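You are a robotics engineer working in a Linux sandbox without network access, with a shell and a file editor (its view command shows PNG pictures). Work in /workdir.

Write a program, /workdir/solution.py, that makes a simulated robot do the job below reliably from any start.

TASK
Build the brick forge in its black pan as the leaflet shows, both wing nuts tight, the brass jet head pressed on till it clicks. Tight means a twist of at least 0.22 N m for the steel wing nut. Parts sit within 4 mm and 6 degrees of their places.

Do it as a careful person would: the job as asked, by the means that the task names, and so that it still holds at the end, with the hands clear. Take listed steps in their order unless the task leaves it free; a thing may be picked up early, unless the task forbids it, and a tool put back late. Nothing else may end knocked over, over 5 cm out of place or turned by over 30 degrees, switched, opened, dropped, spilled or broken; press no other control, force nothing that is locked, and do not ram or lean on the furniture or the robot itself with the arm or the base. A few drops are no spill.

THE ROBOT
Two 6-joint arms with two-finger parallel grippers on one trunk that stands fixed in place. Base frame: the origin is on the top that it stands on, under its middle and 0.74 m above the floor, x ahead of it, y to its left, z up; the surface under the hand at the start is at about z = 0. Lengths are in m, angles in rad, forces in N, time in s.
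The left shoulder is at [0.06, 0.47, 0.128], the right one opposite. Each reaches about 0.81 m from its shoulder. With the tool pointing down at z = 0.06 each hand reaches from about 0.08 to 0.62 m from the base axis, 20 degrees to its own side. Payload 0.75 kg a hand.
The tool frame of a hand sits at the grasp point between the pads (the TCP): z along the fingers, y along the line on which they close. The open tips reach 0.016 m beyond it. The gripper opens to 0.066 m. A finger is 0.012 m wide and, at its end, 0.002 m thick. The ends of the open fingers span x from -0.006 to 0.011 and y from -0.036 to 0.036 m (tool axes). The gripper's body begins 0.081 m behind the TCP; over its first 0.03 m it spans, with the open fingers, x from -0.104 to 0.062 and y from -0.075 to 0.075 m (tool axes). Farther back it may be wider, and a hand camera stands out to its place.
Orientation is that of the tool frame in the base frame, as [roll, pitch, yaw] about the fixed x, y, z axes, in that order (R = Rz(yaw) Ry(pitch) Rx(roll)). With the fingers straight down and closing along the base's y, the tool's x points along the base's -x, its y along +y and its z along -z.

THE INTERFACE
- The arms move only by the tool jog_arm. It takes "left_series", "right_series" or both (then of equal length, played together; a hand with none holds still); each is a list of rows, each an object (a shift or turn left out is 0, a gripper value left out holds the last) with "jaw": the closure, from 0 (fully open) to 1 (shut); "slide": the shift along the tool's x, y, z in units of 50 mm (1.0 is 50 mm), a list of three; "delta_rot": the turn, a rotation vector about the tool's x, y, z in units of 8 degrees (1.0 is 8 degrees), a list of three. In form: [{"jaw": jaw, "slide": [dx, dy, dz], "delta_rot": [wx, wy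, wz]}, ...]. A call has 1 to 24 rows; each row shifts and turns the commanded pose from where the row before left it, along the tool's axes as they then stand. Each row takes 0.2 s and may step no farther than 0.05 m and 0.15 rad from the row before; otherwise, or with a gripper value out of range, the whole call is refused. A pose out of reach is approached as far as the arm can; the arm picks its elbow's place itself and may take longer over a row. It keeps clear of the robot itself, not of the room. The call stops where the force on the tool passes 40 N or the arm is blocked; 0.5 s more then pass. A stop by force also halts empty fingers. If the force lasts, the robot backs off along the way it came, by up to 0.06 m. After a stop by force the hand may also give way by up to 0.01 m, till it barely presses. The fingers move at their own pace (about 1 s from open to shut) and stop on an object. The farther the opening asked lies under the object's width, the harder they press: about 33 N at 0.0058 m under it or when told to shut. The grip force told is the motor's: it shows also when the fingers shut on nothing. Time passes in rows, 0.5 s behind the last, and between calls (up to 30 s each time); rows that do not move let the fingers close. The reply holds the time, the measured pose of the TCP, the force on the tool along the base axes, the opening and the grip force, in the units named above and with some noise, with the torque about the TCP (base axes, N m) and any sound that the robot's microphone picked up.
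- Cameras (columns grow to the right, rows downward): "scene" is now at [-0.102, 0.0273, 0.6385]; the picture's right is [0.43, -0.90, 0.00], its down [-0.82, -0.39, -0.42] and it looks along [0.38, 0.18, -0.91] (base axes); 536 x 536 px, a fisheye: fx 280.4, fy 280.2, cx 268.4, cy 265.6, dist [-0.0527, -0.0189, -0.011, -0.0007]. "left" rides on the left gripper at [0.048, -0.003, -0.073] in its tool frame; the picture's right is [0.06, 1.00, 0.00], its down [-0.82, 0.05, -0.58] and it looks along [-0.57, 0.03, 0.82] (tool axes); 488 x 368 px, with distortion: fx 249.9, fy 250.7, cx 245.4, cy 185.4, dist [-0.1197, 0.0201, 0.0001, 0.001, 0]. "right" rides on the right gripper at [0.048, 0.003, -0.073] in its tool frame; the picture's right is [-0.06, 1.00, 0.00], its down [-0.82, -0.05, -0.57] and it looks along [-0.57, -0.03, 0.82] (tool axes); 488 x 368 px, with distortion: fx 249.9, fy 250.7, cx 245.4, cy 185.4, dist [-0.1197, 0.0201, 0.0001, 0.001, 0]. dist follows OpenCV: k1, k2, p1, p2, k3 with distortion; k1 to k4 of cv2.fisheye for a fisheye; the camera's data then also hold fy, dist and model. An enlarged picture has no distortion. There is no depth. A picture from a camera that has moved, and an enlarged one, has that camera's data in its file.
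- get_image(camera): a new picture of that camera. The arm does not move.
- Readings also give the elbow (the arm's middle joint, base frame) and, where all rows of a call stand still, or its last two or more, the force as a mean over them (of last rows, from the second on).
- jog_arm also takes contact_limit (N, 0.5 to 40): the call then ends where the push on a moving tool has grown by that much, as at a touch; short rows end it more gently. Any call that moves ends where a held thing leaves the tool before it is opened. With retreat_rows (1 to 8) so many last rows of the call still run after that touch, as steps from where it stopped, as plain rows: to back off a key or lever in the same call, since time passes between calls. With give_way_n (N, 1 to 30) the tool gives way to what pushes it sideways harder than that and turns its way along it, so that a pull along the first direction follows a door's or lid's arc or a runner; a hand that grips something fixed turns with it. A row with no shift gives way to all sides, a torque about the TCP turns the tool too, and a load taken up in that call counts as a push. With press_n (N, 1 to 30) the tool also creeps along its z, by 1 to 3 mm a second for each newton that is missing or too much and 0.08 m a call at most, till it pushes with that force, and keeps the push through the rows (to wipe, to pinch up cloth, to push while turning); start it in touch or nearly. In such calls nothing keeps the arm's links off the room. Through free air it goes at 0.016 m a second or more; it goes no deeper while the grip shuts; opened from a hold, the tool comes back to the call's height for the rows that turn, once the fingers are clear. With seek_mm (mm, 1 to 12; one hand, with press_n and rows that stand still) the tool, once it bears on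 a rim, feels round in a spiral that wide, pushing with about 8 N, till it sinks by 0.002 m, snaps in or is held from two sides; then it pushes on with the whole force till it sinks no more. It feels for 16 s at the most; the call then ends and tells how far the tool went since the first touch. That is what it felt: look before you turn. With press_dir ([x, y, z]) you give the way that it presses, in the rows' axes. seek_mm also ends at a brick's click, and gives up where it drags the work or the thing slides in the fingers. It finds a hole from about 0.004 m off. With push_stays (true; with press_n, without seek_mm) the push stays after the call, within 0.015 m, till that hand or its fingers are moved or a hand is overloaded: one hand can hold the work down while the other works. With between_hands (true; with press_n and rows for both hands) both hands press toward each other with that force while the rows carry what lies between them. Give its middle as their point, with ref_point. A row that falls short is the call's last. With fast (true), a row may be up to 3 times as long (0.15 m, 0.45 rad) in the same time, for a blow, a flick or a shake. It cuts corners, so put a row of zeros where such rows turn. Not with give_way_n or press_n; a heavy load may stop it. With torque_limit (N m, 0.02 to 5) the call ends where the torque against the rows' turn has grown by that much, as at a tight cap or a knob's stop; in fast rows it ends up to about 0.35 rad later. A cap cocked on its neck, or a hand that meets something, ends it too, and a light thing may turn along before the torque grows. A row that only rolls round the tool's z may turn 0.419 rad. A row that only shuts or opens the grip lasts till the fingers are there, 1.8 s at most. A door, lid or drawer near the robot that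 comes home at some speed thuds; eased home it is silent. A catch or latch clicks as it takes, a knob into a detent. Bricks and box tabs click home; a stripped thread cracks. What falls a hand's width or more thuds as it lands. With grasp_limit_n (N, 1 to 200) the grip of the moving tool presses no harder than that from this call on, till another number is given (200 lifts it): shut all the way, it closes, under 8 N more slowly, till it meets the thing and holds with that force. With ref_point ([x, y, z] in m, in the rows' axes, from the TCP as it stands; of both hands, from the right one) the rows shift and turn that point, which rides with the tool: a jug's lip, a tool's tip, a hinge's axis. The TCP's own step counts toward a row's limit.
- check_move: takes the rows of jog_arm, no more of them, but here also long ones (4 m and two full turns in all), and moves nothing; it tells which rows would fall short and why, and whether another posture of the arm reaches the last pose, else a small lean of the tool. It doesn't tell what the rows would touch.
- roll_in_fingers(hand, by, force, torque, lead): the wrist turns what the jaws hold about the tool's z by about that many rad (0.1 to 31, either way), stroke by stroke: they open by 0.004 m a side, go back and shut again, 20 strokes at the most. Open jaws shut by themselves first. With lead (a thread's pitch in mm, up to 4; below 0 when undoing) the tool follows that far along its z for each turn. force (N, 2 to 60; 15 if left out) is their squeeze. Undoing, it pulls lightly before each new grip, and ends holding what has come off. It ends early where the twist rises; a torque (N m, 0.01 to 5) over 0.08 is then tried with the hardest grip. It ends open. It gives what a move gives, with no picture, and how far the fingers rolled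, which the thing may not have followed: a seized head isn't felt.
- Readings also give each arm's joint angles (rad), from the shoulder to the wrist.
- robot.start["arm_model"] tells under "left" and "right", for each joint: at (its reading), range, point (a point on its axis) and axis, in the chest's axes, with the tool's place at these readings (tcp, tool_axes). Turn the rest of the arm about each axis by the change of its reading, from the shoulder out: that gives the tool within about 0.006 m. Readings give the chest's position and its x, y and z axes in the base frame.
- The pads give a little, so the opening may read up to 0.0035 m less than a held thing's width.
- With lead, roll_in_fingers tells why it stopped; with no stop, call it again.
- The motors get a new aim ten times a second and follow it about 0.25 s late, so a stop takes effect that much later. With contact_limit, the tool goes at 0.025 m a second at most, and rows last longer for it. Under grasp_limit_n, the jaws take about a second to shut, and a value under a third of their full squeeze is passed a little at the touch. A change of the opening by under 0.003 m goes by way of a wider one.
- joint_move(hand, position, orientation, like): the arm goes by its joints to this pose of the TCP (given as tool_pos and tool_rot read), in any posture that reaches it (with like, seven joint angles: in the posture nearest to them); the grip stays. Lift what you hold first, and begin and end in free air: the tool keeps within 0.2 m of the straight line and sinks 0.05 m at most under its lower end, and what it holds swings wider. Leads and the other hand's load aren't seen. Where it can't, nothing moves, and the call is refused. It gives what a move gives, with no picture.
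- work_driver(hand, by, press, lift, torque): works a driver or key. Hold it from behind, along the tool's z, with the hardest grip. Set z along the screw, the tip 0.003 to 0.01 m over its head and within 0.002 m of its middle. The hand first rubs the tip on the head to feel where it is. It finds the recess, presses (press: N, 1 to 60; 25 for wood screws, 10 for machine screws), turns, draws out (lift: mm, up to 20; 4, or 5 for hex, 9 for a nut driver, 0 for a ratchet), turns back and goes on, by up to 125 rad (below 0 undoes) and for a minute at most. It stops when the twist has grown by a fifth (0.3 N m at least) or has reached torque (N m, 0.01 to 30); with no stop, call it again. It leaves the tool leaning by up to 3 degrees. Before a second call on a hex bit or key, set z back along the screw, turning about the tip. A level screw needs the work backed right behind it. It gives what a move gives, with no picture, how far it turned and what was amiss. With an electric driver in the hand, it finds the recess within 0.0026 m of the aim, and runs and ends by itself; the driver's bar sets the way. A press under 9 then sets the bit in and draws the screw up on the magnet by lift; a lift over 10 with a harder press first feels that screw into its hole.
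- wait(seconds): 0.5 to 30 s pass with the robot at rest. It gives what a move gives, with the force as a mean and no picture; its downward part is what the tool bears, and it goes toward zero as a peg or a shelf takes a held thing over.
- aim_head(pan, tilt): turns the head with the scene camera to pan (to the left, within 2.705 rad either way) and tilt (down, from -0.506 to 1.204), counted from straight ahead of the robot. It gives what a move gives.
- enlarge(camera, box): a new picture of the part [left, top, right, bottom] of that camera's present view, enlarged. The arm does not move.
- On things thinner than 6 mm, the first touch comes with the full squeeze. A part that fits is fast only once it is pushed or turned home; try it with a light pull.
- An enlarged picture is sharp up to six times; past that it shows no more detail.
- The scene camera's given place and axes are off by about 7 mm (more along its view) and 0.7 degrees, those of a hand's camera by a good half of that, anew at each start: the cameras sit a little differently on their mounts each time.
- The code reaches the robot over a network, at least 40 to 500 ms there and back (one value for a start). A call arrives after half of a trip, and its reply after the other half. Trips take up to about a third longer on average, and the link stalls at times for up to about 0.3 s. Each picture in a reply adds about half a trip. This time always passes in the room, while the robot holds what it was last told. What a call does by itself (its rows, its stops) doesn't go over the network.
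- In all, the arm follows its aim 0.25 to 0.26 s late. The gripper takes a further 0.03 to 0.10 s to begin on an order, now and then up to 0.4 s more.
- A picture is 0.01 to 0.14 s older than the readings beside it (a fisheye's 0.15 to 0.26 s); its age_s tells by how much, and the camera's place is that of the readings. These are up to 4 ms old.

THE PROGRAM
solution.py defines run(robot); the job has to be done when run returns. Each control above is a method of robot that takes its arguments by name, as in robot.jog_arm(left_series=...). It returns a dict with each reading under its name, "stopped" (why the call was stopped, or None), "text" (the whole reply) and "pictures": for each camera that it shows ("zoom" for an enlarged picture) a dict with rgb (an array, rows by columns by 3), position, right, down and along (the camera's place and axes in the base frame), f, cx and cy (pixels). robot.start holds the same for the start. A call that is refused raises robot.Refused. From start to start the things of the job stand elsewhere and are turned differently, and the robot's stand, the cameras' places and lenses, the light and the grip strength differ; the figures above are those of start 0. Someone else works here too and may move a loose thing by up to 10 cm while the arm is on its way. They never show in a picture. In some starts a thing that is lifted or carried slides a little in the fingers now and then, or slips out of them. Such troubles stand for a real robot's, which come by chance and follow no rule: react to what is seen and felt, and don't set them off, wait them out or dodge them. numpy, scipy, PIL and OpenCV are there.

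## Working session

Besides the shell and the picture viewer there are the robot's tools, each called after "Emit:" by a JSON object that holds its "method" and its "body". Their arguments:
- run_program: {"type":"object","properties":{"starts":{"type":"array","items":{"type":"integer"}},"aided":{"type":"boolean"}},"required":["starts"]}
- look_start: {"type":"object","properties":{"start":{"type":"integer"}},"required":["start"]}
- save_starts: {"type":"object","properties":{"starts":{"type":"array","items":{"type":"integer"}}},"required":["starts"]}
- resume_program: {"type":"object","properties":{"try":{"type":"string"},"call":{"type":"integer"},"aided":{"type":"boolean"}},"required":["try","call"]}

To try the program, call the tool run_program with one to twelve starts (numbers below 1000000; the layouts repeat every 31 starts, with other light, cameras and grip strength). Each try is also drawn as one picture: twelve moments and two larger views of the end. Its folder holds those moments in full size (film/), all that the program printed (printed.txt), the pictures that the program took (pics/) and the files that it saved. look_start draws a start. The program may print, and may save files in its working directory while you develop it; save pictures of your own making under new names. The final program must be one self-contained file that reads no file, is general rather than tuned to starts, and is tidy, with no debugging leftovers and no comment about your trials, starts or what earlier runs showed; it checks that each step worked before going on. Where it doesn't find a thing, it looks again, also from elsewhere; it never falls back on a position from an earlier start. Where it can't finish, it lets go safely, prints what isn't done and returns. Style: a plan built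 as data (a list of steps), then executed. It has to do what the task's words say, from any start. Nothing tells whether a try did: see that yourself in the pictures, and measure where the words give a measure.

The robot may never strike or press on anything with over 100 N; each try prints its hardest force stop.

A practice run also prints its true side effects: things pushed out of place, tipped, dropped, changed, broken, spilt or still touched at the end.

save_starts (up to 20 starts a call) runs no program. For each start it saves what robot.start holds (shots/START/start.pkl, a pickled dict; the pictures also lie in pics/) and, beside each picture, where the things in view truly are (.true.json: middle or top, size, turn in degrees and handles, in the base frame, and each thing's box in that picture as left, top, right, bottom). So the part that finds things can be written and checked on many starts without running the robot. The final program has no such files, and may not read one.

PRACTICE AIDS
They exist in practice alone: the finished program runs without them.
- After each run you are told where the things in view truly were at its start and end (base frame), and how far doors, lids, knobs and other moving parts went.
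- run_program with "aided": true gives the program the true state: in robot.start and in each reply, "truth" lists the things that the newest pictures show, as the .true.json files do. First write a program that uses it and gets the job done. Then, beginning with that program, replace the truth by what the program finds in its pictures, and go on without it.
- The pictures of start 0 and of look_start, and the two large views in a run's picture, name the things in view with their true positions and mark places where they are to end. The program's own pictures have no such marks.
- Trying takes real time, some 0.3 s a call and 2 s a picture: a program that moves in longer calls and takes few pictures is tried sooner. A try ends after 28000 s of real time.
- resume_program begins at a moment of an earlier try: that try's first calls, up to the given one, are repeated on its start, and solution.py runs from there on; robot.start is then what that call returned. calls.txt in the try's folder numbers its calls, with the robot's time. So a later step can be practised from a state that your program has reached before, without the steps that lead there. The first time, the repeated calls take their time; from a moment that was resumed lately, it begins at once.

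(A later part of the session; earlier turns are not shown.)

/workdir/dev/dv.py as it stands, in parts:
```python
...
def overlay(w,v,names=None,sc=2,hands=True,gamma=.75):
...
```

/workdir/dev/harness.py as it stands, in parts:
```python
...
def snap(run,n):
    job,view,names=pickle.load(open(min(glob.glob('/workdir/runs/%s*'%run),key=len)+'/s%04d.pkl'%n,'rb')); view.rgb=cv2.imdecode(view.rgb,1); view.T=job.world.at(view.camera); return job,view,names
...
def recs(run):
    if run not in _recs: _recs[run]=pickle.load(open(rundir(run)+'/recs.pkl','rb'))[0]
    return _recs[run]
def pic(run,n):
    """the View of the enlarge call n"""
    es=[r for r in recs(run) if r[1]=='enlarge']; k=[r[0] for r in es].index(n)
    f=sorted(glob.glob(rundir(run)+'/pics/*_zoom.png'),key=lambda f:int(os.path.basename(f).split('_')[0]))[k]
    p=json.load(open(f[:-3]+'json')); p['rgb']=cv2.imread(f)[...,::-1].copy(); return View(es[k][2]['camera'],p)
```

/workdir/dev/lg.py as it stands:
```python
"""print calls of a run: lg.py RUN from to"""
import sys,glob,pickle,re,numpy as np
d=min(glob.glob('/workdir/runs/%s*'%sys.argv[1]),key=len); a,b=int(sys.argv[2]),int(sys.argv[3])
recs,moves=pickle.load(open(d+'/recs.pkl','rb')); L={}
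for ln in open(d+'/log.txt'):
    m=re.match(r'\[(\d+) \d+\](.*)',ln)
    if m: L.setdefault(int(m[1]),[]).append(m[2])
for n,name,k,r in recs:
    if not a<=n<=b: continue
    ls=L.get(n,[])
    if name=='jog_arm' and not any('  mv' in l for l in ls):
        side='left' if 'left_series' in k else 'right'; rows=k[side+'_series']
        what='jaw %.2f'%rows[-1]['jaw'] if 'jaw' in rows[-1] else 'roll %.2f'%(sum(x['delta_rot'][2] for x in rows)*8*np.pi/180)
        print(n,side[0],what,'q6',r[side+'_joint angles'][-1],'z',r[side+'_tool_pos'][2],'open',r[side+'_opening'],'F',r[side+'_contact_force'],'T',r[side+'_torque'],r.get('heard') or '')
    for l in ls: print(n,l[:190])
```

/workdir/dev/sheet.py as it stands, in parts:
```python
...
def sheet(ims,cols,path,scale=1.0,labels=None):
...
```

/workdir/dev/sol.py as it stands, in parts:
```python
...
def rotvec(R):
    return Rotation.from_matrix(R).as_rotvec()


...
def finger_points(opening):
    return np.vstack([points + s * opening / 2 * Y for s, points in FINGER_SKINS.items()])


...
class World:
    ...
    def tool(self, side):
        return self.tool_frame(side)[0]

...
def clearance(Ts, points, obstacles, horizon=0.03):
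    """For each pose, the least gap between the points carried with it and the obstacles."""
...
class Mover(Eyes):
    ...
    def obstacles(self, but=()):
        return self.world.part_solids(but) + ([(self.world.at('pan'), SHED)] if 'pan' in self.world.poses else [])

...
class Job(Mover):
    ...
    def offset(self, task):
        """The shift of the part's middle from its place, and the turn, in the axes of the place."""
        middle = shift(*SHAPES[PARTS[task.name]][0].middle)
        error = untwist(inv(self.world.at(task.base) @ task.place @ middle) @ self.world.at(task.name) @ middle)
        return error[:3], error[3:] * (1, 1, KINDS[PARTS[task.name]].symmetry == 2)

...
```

```bash
cd /workdir/dev; python lg.py 038_start58 500 524 | grep -vE "look (scene|right|left)( \| (pan|tile|roof)|  TRUE|$)" | cut -c1-190; echo; python lg.py 038_start54 70 139 | grep -E "contact|look left \| tile|PRINT" | cut -c1-150;  echo; python lg.py 038_start60 130 160 | grep -vE "look (scene|right|left)( \| (pan|tile|roof|back)|  TRUE|$)" | cut -c1-170
```

```text
500 r roll 3.14 q6 2.391 z 0.1597 open 0.0179 F [3.4, 3.5, 0.9] T [0.04, 0.05, 0.06] 
501 r jaw 0.00 q6 2.393 z 0.1614 open 0.0661 F [2.5, 3.0, 1.3] T [-0.1, 0.01, -0.02] 
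502  look right | second nut 0.88/148   TRUE d[-3, -2, 0] tilt 0/0
503 r roll -3.13 q6 -0.731 z 0.1622 open 0.0661 F [-0.9, 0.1, -0.3] T [0.09, 0.0, -0.02] 
504    mv right 2 err [0.3, 0.4, -1.0, 0.0, -0.1, 0.0] F [0.2, 0.9, 1.0] 
505 r jaw 1.00 q6 -0.738 z 0.1582 open 0.0181 F [-1.3, -1.2, -0.6] T [0.09, -0.12, -0.01] 
506 r roll 3.14 q6 1.766 z 0.1588 open 0.0173 F [0.7, -0.1, 1.5] T [0.16, -0.11, -0.12] 
506  STOPPED stopped in row 20 (right hand): the torque grew by the amount asked; the commanded pose is now the measured one
507 r roll 0.10 q6 1.834 z 0.1588 open 0.0173 F [2.1, 1.4, 1.4] T [-0.06, 0.17, 0.16] 
508 r roll 0.10 q6 1.93 z 0.1588 open 0.0173 F [3.7, 3.5, 1.7] T [-0.13, 0.02, 0.16] 
509 r roll 0.10 q6 2.03 z 0.1587 open 0.0173 F [3.5, 3.8, 2.5] T [-0.09, 0.04, 0.2] 
510 r roll 0.10 q6 2.129 z 0.1585 open 0.0173 F [3.7, 4.3, 2.2] T [-0.12, 0.03, 0.22] 
511 r roll 0.10 q6 2.224 z 0.1585 open 0.0173 F [-0.1, 0.5, -0.9] T [0.04, 0.05, 0.22] 
512 r roll 0.10 q6 2.325 z 0.1585 open 0.0173 F [1.3, 1.5, 1.0] T [0.02, 0.12, 0.24] 
513 r roll 0.10 q6 2.419 z 0.1585 open 0.0173 F [6.3, 7.8, 3.0] T [0.0, 0.18, 0.29] 
514 r roll -0.15 q6 2.323 z 0.1584 open 0.0173 F [0.1, 1.6, -0.3] T [0.15, -0.12, -0.19] 
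515 r jaw 0.00 q6 2.302 z 0.1555 open 0.0653 F [4.3, 6.1, 2.0] T [-0.04, 0.11, 0.0] 
516  look right | second nut 0.90/129   TRUE d[-3, -1, 0] tilt 0/1
517 r roll -3.50 q6 -1.189 z 0.1569 open 0.0653 F [3.8, 4.8, 2.0] T [-0.07, 0.06, -0.01] 
518    mv right 1 err [1.3, 0.3, 4.1, 0.6, -0.3, -0.8] F [0.8, 1.7, -2.0] 
519    mv right 2 err [-0.1, 0.1, 0.0, 0.1, -0.0, -0.2] F [3.8, 4.5, 0.2] 
520 r jaw 1.00 q6 -1.183 z 0.1559 open 0.0376 F [-0.8, 0.1, 6.0] T [-0.18, 0.17, -0.19] 
520  PRINT tighten the right wing nut: the fingers did not close on the hub of the second nut
523 r jaw 0.31 q6 -1.203 z 0.1626 open 0.0458 F [-2.7, -3.1, -0.4] T [0.05, -0.02, 0.02] 
524    mv right 6 err [-0.4, 0.5, 1.9, 0.2, -0.0, -0.0] F [-5.7, -6.8, -2.4] 

73  look left | tile 0.86/142   TRUE d[-5, -1, 0] tilt 0/0
82    mv left 5 err [-0.9, 1.1, -6.4, 0.0, 0.3, 0.2] F [-1.2, 0.3, 9.8] contact
83    mv left 4 err [-1.0, 1.2, -9.3, 0.2, 0.4, -0.0] F [-3.4, 2.2, 13.2] contact
85  look left | tile 0.88/143   TRUE d[-3, 0, 1] tilt 0/0
88  look left | tile 0.87/141   TRUE d[-4, 0, -1] tilt 0/0
93    mv left 5 err [-0.1, 1.0, -6.1, 0.0, 0.2, 0.2] F [-1.8, 0.3, 10.0] contact
94    mv left 4 err [-0.2, 1.3, -9.0, 0.2, 0.4, 0.1] F [-2.3, 2.3, 14.6] contact
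96  look left | tile 0.89/143   TRUE d[-3, 0, 1] tilt 0/0
99  look left | tile 0.89/141   TRUE d[-4, 0, 0] tilt 1/0
106    mv left 5 err [-2.0, 0.4, -6.6, 0.3, 0.3, 0.3] F [-2.0, 1.7, 10.4] contact
107    mv left 4 err [-2.1, 0.9, -9.5, 0.4, 0.7, 0.2] F [-2.3, 2.7, 13.8] contact
109  look left | tile 0.88/142   TRUE d[-3, 0, 0] tilt 0/1
114  look left | tile 0.86/141   TRUE d[-4, -1, 0] tilt 0/0
123    mv left 5 err [0.1, 2.6, -6.1, 0.2, 0.4, 0.3] F [0.2, 1.3, 7.0] contact
124    mv left 4 err [-0.1, 2.8, -9.1, 0.6, 0.8, 0.2] F [-0.4, -3.9, 12.4] contact
126  look left | tile 0.90/110   TRUE d[-3, 0, 0] tilt 1/1
133  look left | tile 0.89/142   TRUE d[-3, 0, 0] tilt 0/0
136    mv left 5 err [-0.3, -0.7, -6.5, -0.1, 0.2, 0.1] F [-2.0, 1.3, 10.7] contact
137    mv left 4 err [-0.4, -0.8, -9.3, 0.2, 0.3, 0.0] F [-4.0, 4.6, 14.3] contact
139  look left | tile 0.91/110   TRUE d[-3, 0, 0] tilt 0/0
139  PRINT lay the hearth tile: the tile does not go down into its place

130  look left | first wall 0.99/88   TRUE d[1, 2, -1] tilt 0/0
131 l jaw 1.00 q6 2.248 z 0.0687 open 0.0315 F [0.0, 0.0, 0.3] T [0.07, -0.26, 0.15] 
133    mv left 4 err [-0.4, -0.5, 0.2, -0.1, 0.3, -0.5] F [0.8, -1.5, -5.9] 
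135  look left | first wall 0.96/63 [-2.4, 0.2, 0.0, -0.1, -0.0, 0.3]  TRUE d[4, 2, -1] tilt 0/0
135  look scene | first wall 0.98/128 [2.6, 0.8, 0.3, 0.4, -0.1, -0.0]  TRUE d[1, 3, -1] tilt 0/0
136    mv left 1 err [0.6, 0.9, -0.1, 0.1, 0.0, 0.1] F [0.2, -0.8, -6.5] 
137 l roll -0.47 q6 2.169 z 0.0912 open 0.0315 F [0.3, 3.3, -2.6] T [-0.04, 0.07, -0.01] 
138 l roll -0.02 q6 1.634 z 0.1438 open 0.0315 F [-0.4, 5.5, -3.6] T [-0.08, -0.06, -0.11] 
139    mv left 56 err [1.8, -0.6, 1.4, 0.1, 0.1, 0.0] F [-3.3, 8.6, -5.3] 
140    mv left 4 err [0.5, 2.8, -1.0, -0.1, -0.3, -0.1] F [-0.1, -0.2, -1.2] 
142  look left | first wall 0.31/67 [-6.6, 0.1, 3.4, -0.0, 5.0, -0.2]  TRUE d[8, 6, 0] tilt 1/0
142  look scene | first wall 0.81/28 [2.3, -0.7, 1.7, -0.5, -1.2, -0.1]  TRUE d[6, 6, 2] tilt 1/2
142  look scene | first wall 0.81/28 [2.3, -0.7, 1.7, -0.5, -1.2, -0.1]  TRUE d[6, 6, 2] tilt 1/2
142  look left | first wall 0.33/121 [-5.7, 0.6, 1.0, 0.4, 6.4, -0.2]  TRUE d[6, 6, 2] tilt 1/2
142  PRINT stand the right wall: the first wall does not sit in the hand as it did
145  look scene | first wall 0.80/38 [14.9, 1.0, -0.3, 0.3, -11.9, -2.4]  TRUE d[-32, 4, 18] tilt 1/73
146    mv left 2 err [-1.0, -1.1, -0.8, -0.1, 0.4, -0.1] F [0.6, -2.3, -5.0] 
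147  STOPPED stopped in row 11 (left hand): the arm was blocked; the commanded pose is now the measured one
147    mv left 41 err [-213.5, -93.4, 0.6, -43.2, -13.4, -104.0] F [-1.5, 7.7, -2.7] 
147  PRINT stand the right wall: the left arm was stopped in row 11 (left hand): the arm was blocked; the commanded pose is now the measured one
150  look scene | first wall 0.93/42 [10.4, 1.6, 5.4, 2.3, -4.8, 1.9]  TRUE d[-33, 21, 26] tilt 8/76
152    mv left 6 err [-0.8, 1.4, -0.3, -0.1, 0.1, -0.0] F [-2.6, 6.7, -5.6] 
153 l roll 1.00 q6 -1.972 z 0.1507 open 0.0319 F [-2.8, 5.2, -1.5] T [0.13, -0.14, 0.06] 
154    mv left 32 err [-1.3, 0.9, 0.1, 0.1, 0.1, 0.0] F [-2.7, 5.7, -1.5] 
155    mv left 1 err [1.2, -2.5, 0.8, -0.3, 0.1, 0.2] F [0.1, -0.4, -1.4] 
156    mv left 2 err [2.0, -0.5, 0.4, 0.1, 0.2, 0.2] F [-2.6, 5.2, -1.5] 
157    mv left 4 err [-0.7, 0.4, 0.3, -0.0, -0.1, 0.1] F [-2.7, 5.6, -1.0] contact
158 l roll 0.00 q6 -2.159 z 0.1153 open 0.0319 F [-3.0, 3.4, -2.2] T [0.11, -0.08, 0.13] 
159 l jaw 0.39 q6 -2.159 z 0.1161 open 0.0398 F [-1.4, 2.0, 0.3] T [0.03, -0.11, 0.11] 
```

```bash
cd /workdir/dev; python - <<'E'
from harness import *
for r in recs('038_start54'):
    if r[0] in (72,85,96,109,126,139,150): print(r[0],[(t['centre'],t['yaw'],t['tilt']) for t in r[3].get('truth',[]) if 'tile' in t['name']])
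for n in (73,85,139):
    job=snap('038_start54',n)[0]; w=job.world; print(n,w.at('pan')[:3,3]*1e3,rotvec(w.at('pan')[:3,:3])/DEG,w.at('tile')[:3,3]*1e3)
for r in recs('038_start60'):
    if r[0] in (135,142,145,150,166,170): print(r[0],[(t['centre'],t['yaw'],t['tilt']) for t in r[3].get('truth',[]) if 'long' in t['name']])
job,view,names=snap('038_start60',142); w=job.world
ims=[]
for n in (134,135,141,142,144,145):
    v=pic('038_start60',n); j=snap('038_start60',{134:135,141:142,144:145}.get(n,n))[0]; v.T=j.world.at(v.camera); ims.append(overlay(j.world,v,['first wall'],1,False))
sheet(ims,3,'/tmp/a.png',0.9)
E
python lg.py 038_start54 60 100 | grep -E "look" | cut -c1-130
```

```text
72 [([0.371, 0.001, 0.059], -90.0, 0)]
85 [([0.371, -0.001, 0.044], -90.0, 0)]
96 [([0.372, -0.001, 0.044], -90.0, 0)]
109 [([0.37, -0.001, 0.045], -90.0, 0)]
126 [([0.37, -0.001, 0.045], -90.0, 1)]
139 [([0.37, -0.001, 0.045], -90.0, 0)]
150 [([0.141, 0.148, 0.013], -45.0, 0)]
73 [382.99  -0.09   0.01] [-0.03 -0.08 -0.38] [366.3    0.09  46.72]
85 [383.02  -0.14   0.01] [-0.03 -0.09 -0.37] [367.87  -1.31  32.19]
139 [383.13  -0.26   0.01] [-0.02 -0.12 -0.37] [367.32  -1.43  32.35]
135 [([0.037, 0.266, 0.058], 58.0, 0), ([0.246, 0.332, 0.043], -119.0, 0)]
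142 [([0.357, -0.05, 0.111], 90.0, 1), ([0.246, 0.332, 0.043], -119.0, 0)]
145 [([0.357, -0.049, 0.11], 90.0, 1), ([0.246, 0.332, 0.043], -119.0, 0)]
150 [([0.348, -0.054, 0.113], 71.0, 8), ([0.246, 0.332, 0.043], -119.0, 0)]
166 [([0.061, -0.196, 0.043], -44.0, 0), ([0.246, 0.332, 0.043], -119.0, 0)]
170 [([0.061, -0.196, 0.043], -44.0, 0), ([0.246, 0.332, 0.043], -119.0, 0)]
69  look left | pan 0.84/54  
69  look scene | pan 0.75/235  
69  look left | tile 0.91/143   TRUE d[-4, 0, -1] tilt 0/0
69  look scene | tile 0.88/96   TRUE d[-4, 0, -1] tilt 0/1
73  look left | pan 0.83/83  
73  look scene | pan 0.77/237  
73  look left | tile 0.86/142   TRUE d[-5, -1, 0] tilt 0/0
73  look scene | tile 0.87/125   TRUE d[-4, -1, 0] tilt 0/0
85  look left | pan 0.87/53  
85  look scene | pan 0.76/226  
85  look left | tile 0.88/143   TRUE d[-3, 0, 1] tilt 0/0
85  look scene | tile 0.89/123   TRUE d[-4, 0, 1] tilt 0/1
88  look left | pan 0.86/81  
88  look scene | pan 0.77/231  
88  look left | tile 0.87/141   TRUE d[-4, 0, -1] tilt 0/0
88  look scene | tile 0.87/125   TRUE d[-4, 0, -1] tilt 0/0
96  look left | pan 0.84/55  
96  look scene | pan 0.77/223  
96  look left | tile 0.89/143   TRUE d[-3, 0, 1] tilt 0/0
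96  look scene | tile 0.91/123   TRUE d[-4, 0, 1] tilt 0/1
99  look left | pan 0.87/77  
99  look scene | pan 0.79/230  
99  look left | tile 0.89/141   TRUE d[-4, 0, 0] tilt 1/0
99  look scene | tile 0.85/124   TRUE d[-4, 0, 0] tilt 1/0
```

View /tmp/a.png

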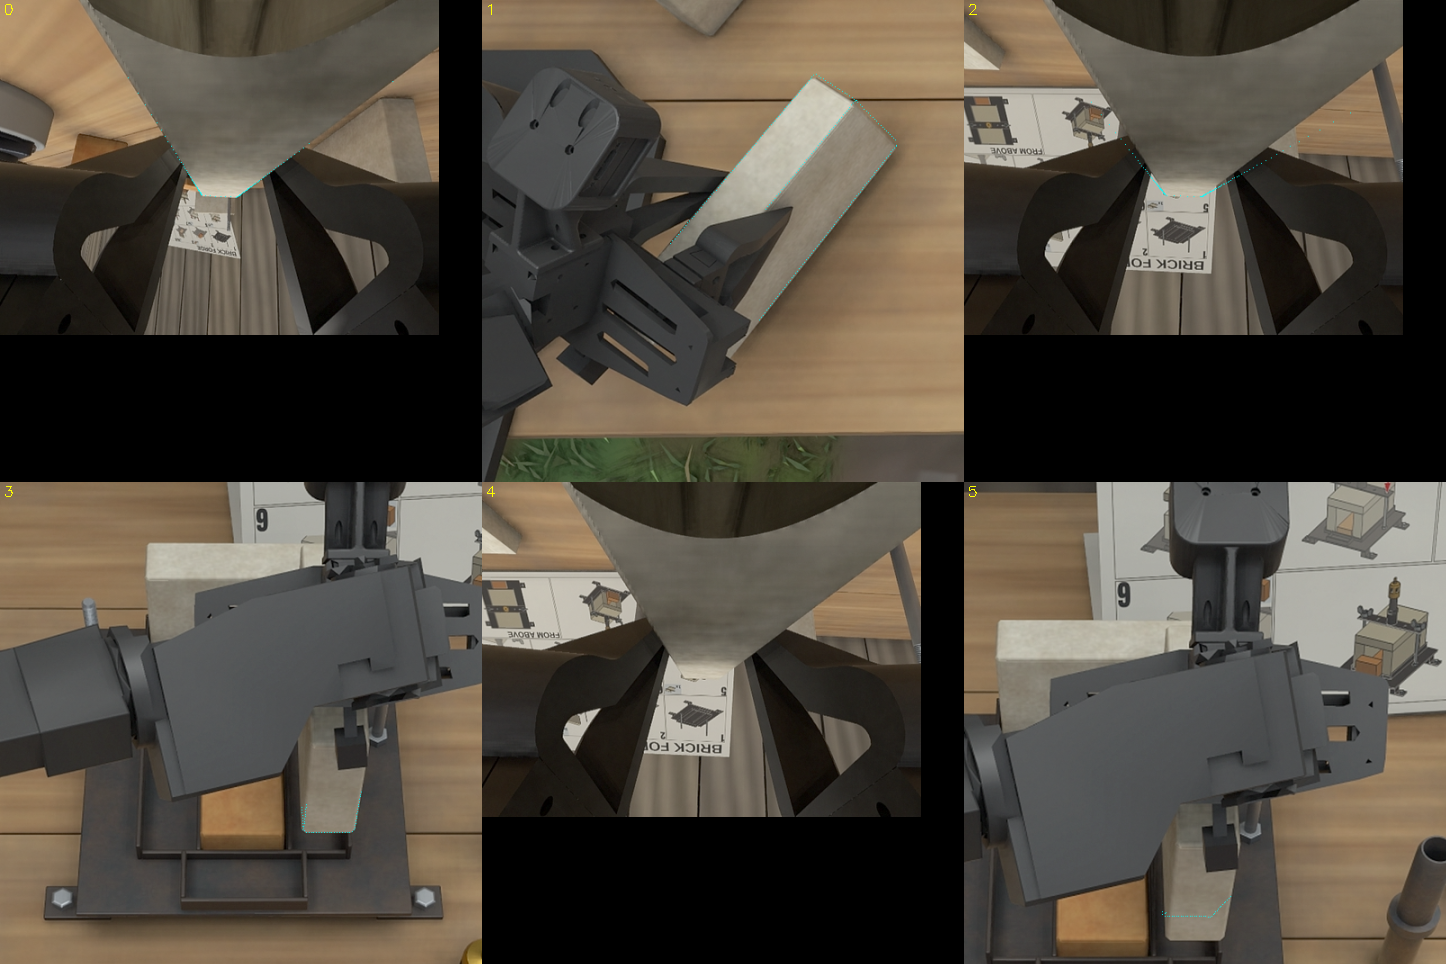

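```bash
cd /workdir/dev; grep -E "PICK tile|OFFSET tile" ../runs/038_start54/log.txt; python - <<'E'
from harness import *
ims=[]
for n in (84,85,138,139):
    v=pic('038_start54',n); j=snap('038_start54',n+1-n%2)[0]; v.T=j.world.at(v.camera); ims.append(overlay(j.world,v,['tile','pan'],1,False))
    w=j.world; print(n,(w.poses['tile'][:3,3]*1e3).round(1),rotvec(inv(w.poses['tile'])[:3,:3])/DEG, j.offset(j.tried[-1])[0]*1e3,j.offset(j.tried[-1])[1]/DEG, clearance(w.tool('left')[None],PALM_SKIN,j.obstacles(['tile'])),clearance(w.tool('left')[None],finger_points(.052),j.obstacles(['tile'])))
sheet(ims[:2],2,'/tmp/a.png',1.5)
E
```

```text
[32 81] PICK tile left cost 1.2 lean -20 open 0.066 at [0.431, 0.492, -0.0] 4
[163 244] PICK tile left cost 1.2 lean -20 open 0.066 at [0.138, 0.149, -0.0] 45
[205 302] OFFSET tile [-0.9, 1.1, -0.1] [0.3, 0.2, -0.1] {}
84 [ 5.1 -0.5 23.4] [  0.17 160.26   0.34] [ 1.38 -1.25  4.2 ] [-0.14 -0.12  0.03] [0.02] [0.01]
85 [ 5.1 -0.5 23.4] [  0.17 160.26   0.34] [ 1.38 -1.25  4.2 ] [-0.14 -0.12  0.03] [0.02] [0.01]
138 [ 5.2 -0.5 23. ] [  0.17 159.58   0.67] [ 0.77 -1.24  4.37] [-0.19  0.    0.  ] [0.02] [0.01]
139 [ 5.2 -0.5 23. ] [  0.17 159.58   0.67] [ 0.77 -1.24  4.37] [-0.19  0.    0.  ] [0.02] [0.01]
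```

View /tmp/a.png

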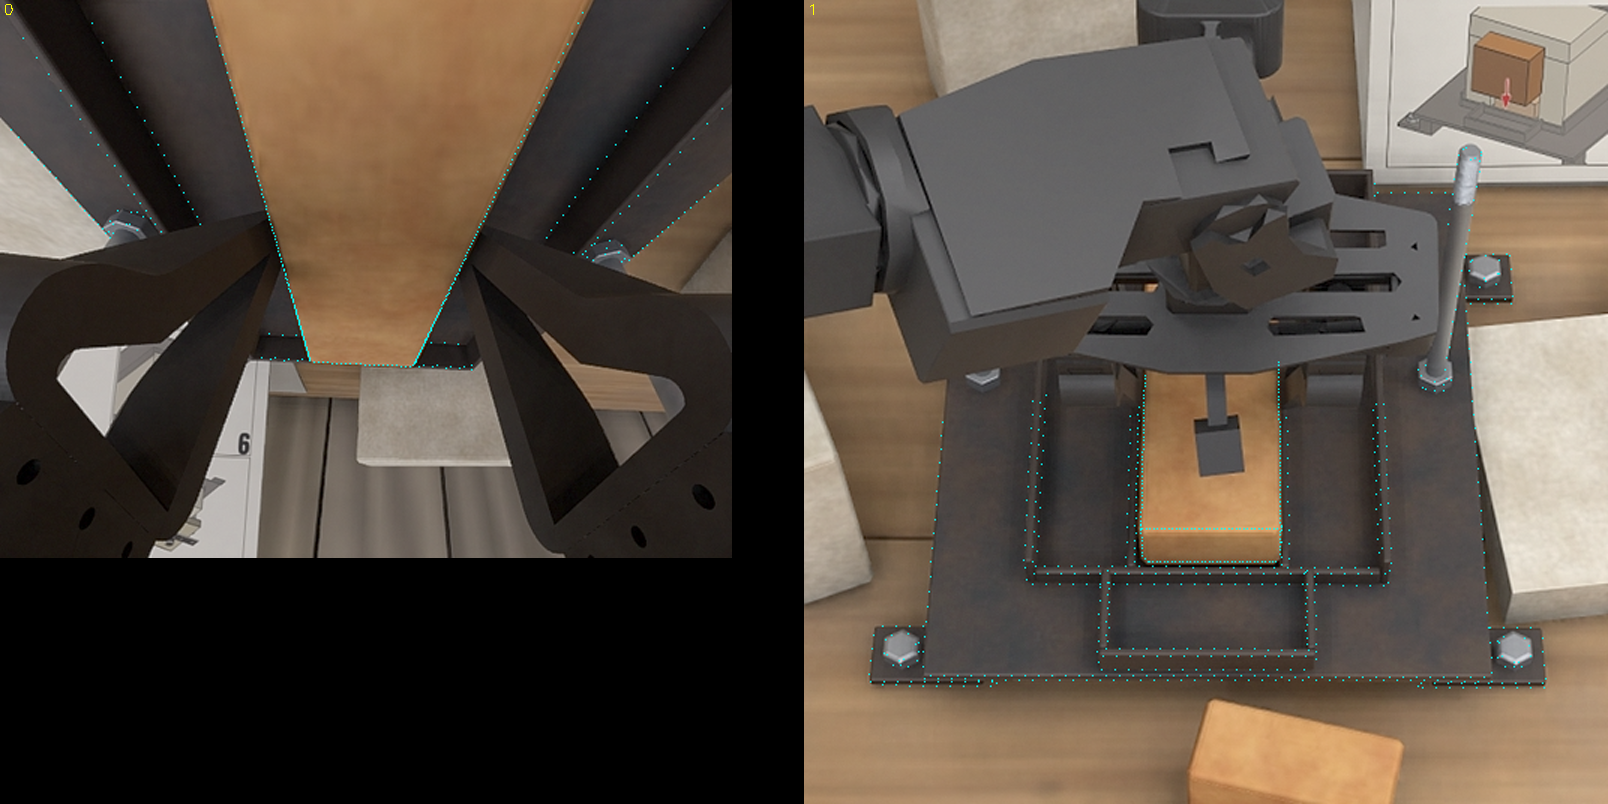

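```bash
cd /workdir; wc -l src/*.py; cat src/p0*.py src/p1*.py
```

```text
   106 src/p0_head.py
   205 src/p1_shapes.py
   156 src/p2_see.py
   171 src/p3_arm.py
   177 src/p4_world.py
   140 src/p5_route.py
    96 src/p6_find.py
   754 src/p7_job.py
   290 src/p8_steps.py
  2095 total
"""Builds the brick forge in its pan, in the order of the leaflet.

One Kalman filter keeps the poses of all parts together with the errors of the
arms and cameras.  It is fed by fitting edge models of the parts to enlarged
pictures.  The job is the list PLAN; each step is checked before the next one.
Lengths are in m and angles in rad unless a name says otherwise.
"""
import itertools
from collections import namedtuple

import cv2
import numpy as np
from scipy.spatial import ConvexHull
from scipy.spatial.transform import Rotation

cv2.setNumThreads(1)
DEG = np.pi / 180
X, Y, Z = np.eye(3)


class Trouble(Exception):
    """An attempt did not work; it may be made again."""


# ---------------------------------------------------------------- rigid motions

def rot(vector):
    return Rotation.from_rotvec(np.asarray(vector, float)).as_matrix()


def rotvec(R):
    return Rotation.from_matrix(R).as_rotvec()


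def pose(R=np.eye(3), p=(0, 0, 0)):
    """Homogeneous transform; stacks of rotations or points give a stack."""
    R, p = np.asarray(R, float), np.asarray(p, float)
    T = np.zeros(np.broadcast_shapes(R.shape[:-2], p.shape[:-1]) + (4, 4))
    T[..., :3, :3], T[..., :3, 3], T[..., 3, 3] = R, p, 1
    return T


def shift(x=0.0, y=0.0, z=0.0):
    return pose(p=(x, y, z))


def turn(axis, angle):
    return pose(rot(np.multiply.outer(angle, axis)))


def planar(x, y, yaw, z=0.0):
    return pose(rot(yaw * Z), (x, y, z))


def inv(T):
    Rt = np.swapaxes(T[..., :3, :3], -1, -2)
    return pose(Rt, -(Rt @ T[..., :3, 3:])[..., 0])


def apply(T, points):
    return np.asarray(points) @ np.swapaxes(T[..., :3, :3], -1, -2) + (T[:3, 3] if T.ndim == 2 else T[:, None, :3, 3])


def twist(x):
    return pose(rot(x[3:]), x[:3])


def untwist(T):
    return np.r_[T[:3, 3], rotvec(T[:3, :3])]


def adjoint(T):
    """Carries a small motion (shift, turn) from the frame T to its parent frame."""
    R, A = T[:3, :3], np.zeros((6, 6))
    A[:3, :3] = A[3:, 3:] = R
    A[:3, 3:] = np.cross(T[:3, 3], R.T).T
    return A


def unit(v):
    return v / (np.linalg.norm(v, axis=-1, keepdims=True) + 1e-12)


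def wrap(angle, period=2 * np.pi):
    return (angle + period / 2) % period - period / 2


def heading(T):
    return np.arctan2(T[1, 0], T[0, 0])


def tilt(T):
    return np.arccos(np.clip(T[2, 2], -1, 1))


def level(covariance, T):
    """A covariance that is given in the table's axes, in the axes of a part at T."""
    A = adjoint(pose(T[:3, :3].T))
    return A @ covariance @ A.T


def spread(shift_mm, turn_deg):
    """Covariance of a small motion from standard deviations (one for all axes, or three)."""
    return np.diag(np.r_[np.ones(3) * shift_mm * 1e-3, np.ones(3) * turn_deg * DEG] ** 2)


# ---------------------------------------------------------------- shapes

COLOURS = dict(wood=(190, 135, 80), orange=(228, 140, 62), white=(215, 200, 172), black=(62, 54, 50),
               steel=(160, 158, 160), brass=(190, 135, 25), iron=(74, 60, 52), hole=(30, 24, 20),
               plank=(165, 120, 80), finger=(32, 28, 25), paper=(170, 165, 160), room=(110, 100, 88))


def features(rgb):
    """Brightness and two colour ratios on a log scale, so that steps do not depend on exposure."""
    log = np.log(np.asarray(rgb, np.float32) + 12)
    r, g, b = log[..., 0], log[..., 1], log[..., 2]
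    return np.stack([(r + g + b) / 3, 1.5 * (r - b), 2.0 * (r - g)], -1)


class Solid:
    """A convex piece.  Without a colour it only hides things; weight is the trust in its edges."""

    def __init__(self, points, colour=None, weight=1.0, rounding=0.0, radius=None):
        points = np.asarray(points, float)
        hull = ConvexHull(points)
        faces = hull.equations
        self.paint, self.colour = colour, features(COLOURS[colour]) if colour else np.full(3, np.nan)
        self.weight, self.rounding, self.radius = weight if colour else 0.0, rounding, radius
        self.matt = colour != 'brass'       # highlights hide the creases of a shiny piece
        self.planes = faces[np.unique(np.round(faces, 5) + 0.0, axis=0, return_index=True)[1]]
        self.triangles = points[hull.simplices]
        i, k = np.nonzero(hull.neighbors > np.arange(len(faces))[:, None])
        n1, n2 = faces[i, :3], faces[hull.neighbors[i, k], :3]
        edges = np.stack([self.triangles[i, (k + 1) % 3], self.triangles[i, (k + 2) % 3], n1, n2])
        self.edges = edges[:, (n1 * n2).sum(1) < 0.9999]
        self.middle, self.half = (points.max(0) + points.min(0)) / 2, np.ptp(points, axis=0) / 2
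        self.reach = np.linalg.norm(points - self.middle, axis=1).max()

    def hit(self, origin, rays):
        """Indices of the rays that meet the solid, their lengths and the normals met."""
        c = self.middle - origin
        k = np.flatnonzero(c @ c - (rays @ c) ** 2 < self.reach ** 2)
        slope = rays[k] @ self.planes[:, :3].T
        t = -(self.planes[:, :3] @ origin + self.planes[:, 3]) / np.where(slope == 0, 1e-12, slope)
        entries = np.where(slope < 0, t, -np.inf)
        near = entries.max(1)
        ok = (near > 0) & (near < np.where(slope >= 0, t, np.inf).min(1))
        return k[ok], near[ok], self.planes[entries[ok].argmax(1), :3]

    def gap(self, points):
        """Distance of points (one a column) from the solid, never overstated; below zero inside it."""
        d = np.abs(points - self.middle[:, None])
        d = np.array([np.hypot(d[0], d[1]) - self.radius, d[2] - self.half[2]]) if self.radius else d - self.half[:, None]
        outline = np.linalg.norm(np.maximum(d, 0), axis=0) + np.minimum(d.max(0), 0)
        return outline if self.radius else np.maximum(outline, (self.planes[:, :3] @ points + self.planes[:, 3:]).max(0))

    def skin(self, step):
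        points = []
        for a, b, c in self.triangles:
            n = int(np.linalg.norm([a - b, b - c, c - a], axis=1).max() / step * 1.5) + 1
            u, v = np.nonzero(np.add.outer(np.arange(n + 1), np.arange(n + 1)) <= n)
            points.append(a + np.outer(u / n, b - a) + np.outer(v / n, c - a))
        points = np.vstack([self.edges[0], self.edges[1]] + points)
        return points[np.unique(np.round(points / step), axis=0, return_index=True)[1]]


def box(xs, ys, zs, *look, **options):
    return Solid(list(itertools.product(xs, ys, zs)), *look, **options)


def lathe(profile, colour=None, weight=1.0, at=(0, 0), sides=24, phase=0.0):
    angles = phase + np.arange(sides) * 2 * np.pi / sides
    points = [(at[0] + r * np.cos(a), at[1] + r * np.sin(a), z) for r, z in profile for a in angles]
    return Solid(points, colour, weight, radius=max(r for r, _ in profile))


def cylinder(r, z0, z1, *look, **options):
    return lathe([(r, z0), (r, z1)], *look, **options)


def slices(*levels):
    return [(x, y, z) for z, xs, ys in levels for x in xs for y in ys]


def brick(sx, sy, sz, colour):
    levels = ((0.0015, 0), (0.0003, 0.004), (0.0003, sz))
    corners = [(a * (sx / 2 - inset), b * (sy / 2 - inset), z) for inset, z in levels for a in (-1, 1) for b in (-1, 1)]
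    return [Solid(corners, colour, rounding=0.0017)]


FLOOR_Z = 0.028     # top of the pan's plate
ROOF_Z = 0.113      # top of the walls
STRAP_Z = 0.0255    # top of the roof's strap over the roof's underside
COLLAR_Z = 0.061
ROD_Y, ROD_Z = 0.089, 0.1515
PITCH = 0.00125
FLANGE_Z, TUBE_Z = 0.052, 0.115
HUB_R, HUB_Z = 0.0093, 0.0132


def pan_shape():
    """The pan; its origin is on the table between the rods and its x points to the back."""
    def rim(xs, ys, top):
        return box(xs, ys, (FLOOR_Z, top), 'black', 0.3)

    solids = [box((-0.1346, 0.097), (-0.104, 0.104), (FLOOR_Z - 0.003, FLOOR_Z), 'black'),
              rim((0.093, 0.096), (-0.0674, 0.0674), 0.0432), rim((-0.0955, -0.0925), (-0.0674, 0.0674), 0.0355),
              rim((-0.132, -0.129), (-0.0395, 0.0395), 0.038)]
    for s in (-1, 1):
        solids += [lathe([(0.004, FLOOR_Z), (0.004, ROD_Z - 0.001), (0.003, ROD_Z)], 'steel', at=(0, s * ROD_Y), sides=16),
                   cylinder(0.0068, FLOOR_Z, FLOOR_Z + 0.006, 'steel', 0.4, at=(0, s * ROD_Y), sides=6, phase=np.pi / 2),
                   rim((-0.0955, 0.096), (s * 0.0644, s * 0.0674), 0.0432),
                   rim((-0.0925, 0.0588), (s * 0.0275, s * 0.0305), 0.0315),
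                   rim((-0.132, -0.0955), (s * 0.0365, s * 0.0395), 0.038)]
        for x in (-0.1113, 0.0737):
            solids += [box((x - 0.0123, x + 0.0123), (s * 0.08, s * 0.1282), (0, 0.0028), 'black'),
                       cylinder(0.0068, 0.0028, 0.0088, 'steel', 0.4, at=(x, s * 0.1163), sides=6)]
    return solids


def nut_shape():
    wing = [(0.008, 0.0035), (0.0213, 0.0085), (0.0236, 0.0225), (0.0215, 0.025), (0.0145, 0.025), (0.008, HUB_Z)]
    return [cylinder(HUB_R, 0, HUB_Z, 'steel'), cylinder(0.0053, HUB_Z, HUB_Z + 1e-4, 'hole')] + [
        Solid([(s * x, y, z) for x, z in wing for y in (-0.00225, 0.00225)], 'steel') for s in (-1, 1)]


SHAPES = dict(
    pan=pan_shape(),
    tile=brick(0.15, 0.0514, 0.0247, 'orange'),
    back=brick(0.126, 0.0314, 0.0847, 'white'),
    wall=brick(0.15, 0.0314, 0.0847, 'white'),
    door=brick(0.07, 0.0314, 0.0547, 'orange'),
    roof=[box((-0.0915, 0.0915), (-0.0627, 0.0627), (0, 0.025), 'white', rounding=0.0005),
          box((-0.0163, 0.0163), (-0.1035, 0.1035), (0.0225, STRAP_Z), 'iron'),
          cylinder(0.0142, STRAP_Z, COLLAR_Z, 'iron')],
    nut=nut_shape(),
    tube=[lathe([(0.0095, 0), (0.0104, 0.002), (0.0104, TUBE_Z - 0.0032), (0.009, TUBE_Z)], 'iron'),
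          cylinder(0.0145, FLANGE_Z, 0.0585, 'iron')],
    jet=[lathe([(0.0144, 0), (0.015, 0.0006), (0.0148, 0.033), (0.013, 0.0368), (0.0048, 0.0388)], 'brass'),
         lathe([(0.0048, 0.038), (0.0048, 0.0435), (0.0034, 0.0448)], 'brass'), cylinder(0.0034, 0.044, 0.054, 'brass')],
    leaflet=[Solid(slices((0, (-0.095, -0.093), (-0.21, 0.21)), (0.265, (0.056, 0.058), (-0.21, 0.21))), 'paper'),
             box((-0.093, 0.0965), (-0.21, 0.21), (0, 0.002), 'paper')])

SHOULDERS = dict(left=np.array([0.06, 0.47, 0.128]), right=np.array([0.06, -0.47, 0.128]))
OTHER = dict(left='right', right='left')
# The bench, its holder for the tube and the wall behind it, in the frame of the pan, which is bolted to the bench.
TABLE = [box((-0.46, 0.34), (-0.6, 0.6), (-0.03, 0), 'wood', 0)]
HOLDER = [box((-0.176, -0.129), (-0.441, -0.271), (0, 0.006), 'plank'), box((-0.176, -0.129), (-0.441, -0.392), (0.006, 0.04), 'iron')]
SHED = [box((0.36, 0.4), (-0.7, 0.7), (0, 1))]
TRUNK = [cylinder(0.06, 0, 0.03, sides=8), Solid(slices((0, (-0.03, 0.035), (-0.03, 0.03)), (0.4, (-0.14, -0.08), (-0.03, 0.03))))]
TRUNK += [cylinder(r, 0, top, at=p[:2], sides=8) for p in SHOULDERS.values() for r, top in ((0.115, 0.025), (0.075, 0.16))]
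TRUNK += [box((x - 0.21, x), (y - 0.06, y + 0.06), (0, 0.085)) for x, y, _ in SHOULDERS.values()]


def finger_shape(s):
    """One finger in the tool's axes, with its pad at y = 0."""
    tip = (0.016, (-0.003, 0.009), (0, s * 0.001))
    middle = (-0.032, (-0.025, 0.020), (s * 0.004, s * 0.025))
    root = (-0.055, (-0.032, 0.028), (s * 0.008, s * 0.028))
    carriage = (-0.075, (-0.03, 0.026), (s * 0.008, s * 0.04))
    return [Solid(slices(tip, middle), 'finger'), Solid(slices(middle, root)), Solid(slices(root, carriage))]


FINGERS = {s: finger_shape(s) for s in (-1, 1)}
PALM = [box((-0.026, 0.018), (-0.076, 0.076), (-0.102, -0.071)), box((-0.042, 0.022), (-0.032, 0.032), (-0.22, -0.1)),
        box((-0.12, -0.035), (-0.03, 0.03), (-0.15, -0.095))]
LENS = [box((0.018, 0.061), (-0.014, 0.014), (-0.09, -0.066))]
LINK = [box((-0.035, 0.035), (-0.045, 0.045), (-0.02, 0.32))]


def skin(solids, step):
    return np.vstack([solid.skin(step) for solid in solids])


FINGER_SKINS = {s: skin(FINGERS[s], 0.007) for s in FINGERS}
PALM_SKIN = skin(PALM + LENS, 0.016)
SKINS = {kind: skin(solids, 0.01) for kind, solids in SHAPES.items() if kind not in ('pan', 'leaflet')}


def finger_points(opening):
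    return np.vstack([points + s * opening / 2 * Y for s, points in FINGER_SKINS.items()])


def lying(kind, R):
    """Pose of a part that is turned by R and lies on the table with its middle over the origin."""
    points = apply(R, SKINS[kind])
    return pose(p=-np.r_[(points.max(0) + points.min(0))[:2] / 2, points[:, 2].min()]) @ R


# The ways in which a part may rest so that it can be gripped; the first is upright.
ON_END, ON_SIDE = turn(Y, np.pi / 2), turn(X, np.pi / 2)
FALLS = dict(door=[ON_END, ON_SIDE], tube=[ON_END], jet=[ON_END],
             nut=[turn(Y, pitch * DEG) @ turn(Z, roll * DEG) for pitch, roll in ((90, 74), (90, 106), (121, 90))])
RESTS = {kind: [np.eye(4)] + [lying(kind, R) for R in FALLS.get(kind, [])] for kind in SHAPES}
# Further ways in which a part may lie after a fall: its tilts about its x and about its y (degrees).
ASKEW = {kind: [lying(kind, turn(axis, angle * DEG)) for axis, angles in zip((X, Y), tilts) for angle in angles]
         for kind, tilts in dict(tile=((30,), (15,)), back=((90, 25, 55), (15,)), wall=((90, 25, 55), (15,)), roof=((15,), (15,)),
                                 door=((25, 60), (25, 60)), tube=((), (70, 110)), jet=(), nut=()).items()}


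def attitude(kind, T):
    """The number of the rest that a part at T is nearest to."""
    return int(np.argmax([rest[2, :3] @ T[2, :3] for rest in RESTS[kind]]))


def ground(kind, T):
    """The frame under the middle of a part at T that is level if the part lies in one of its rests."""
    return T @ inv(RESTS[kind][attitude(kind, T)])
```

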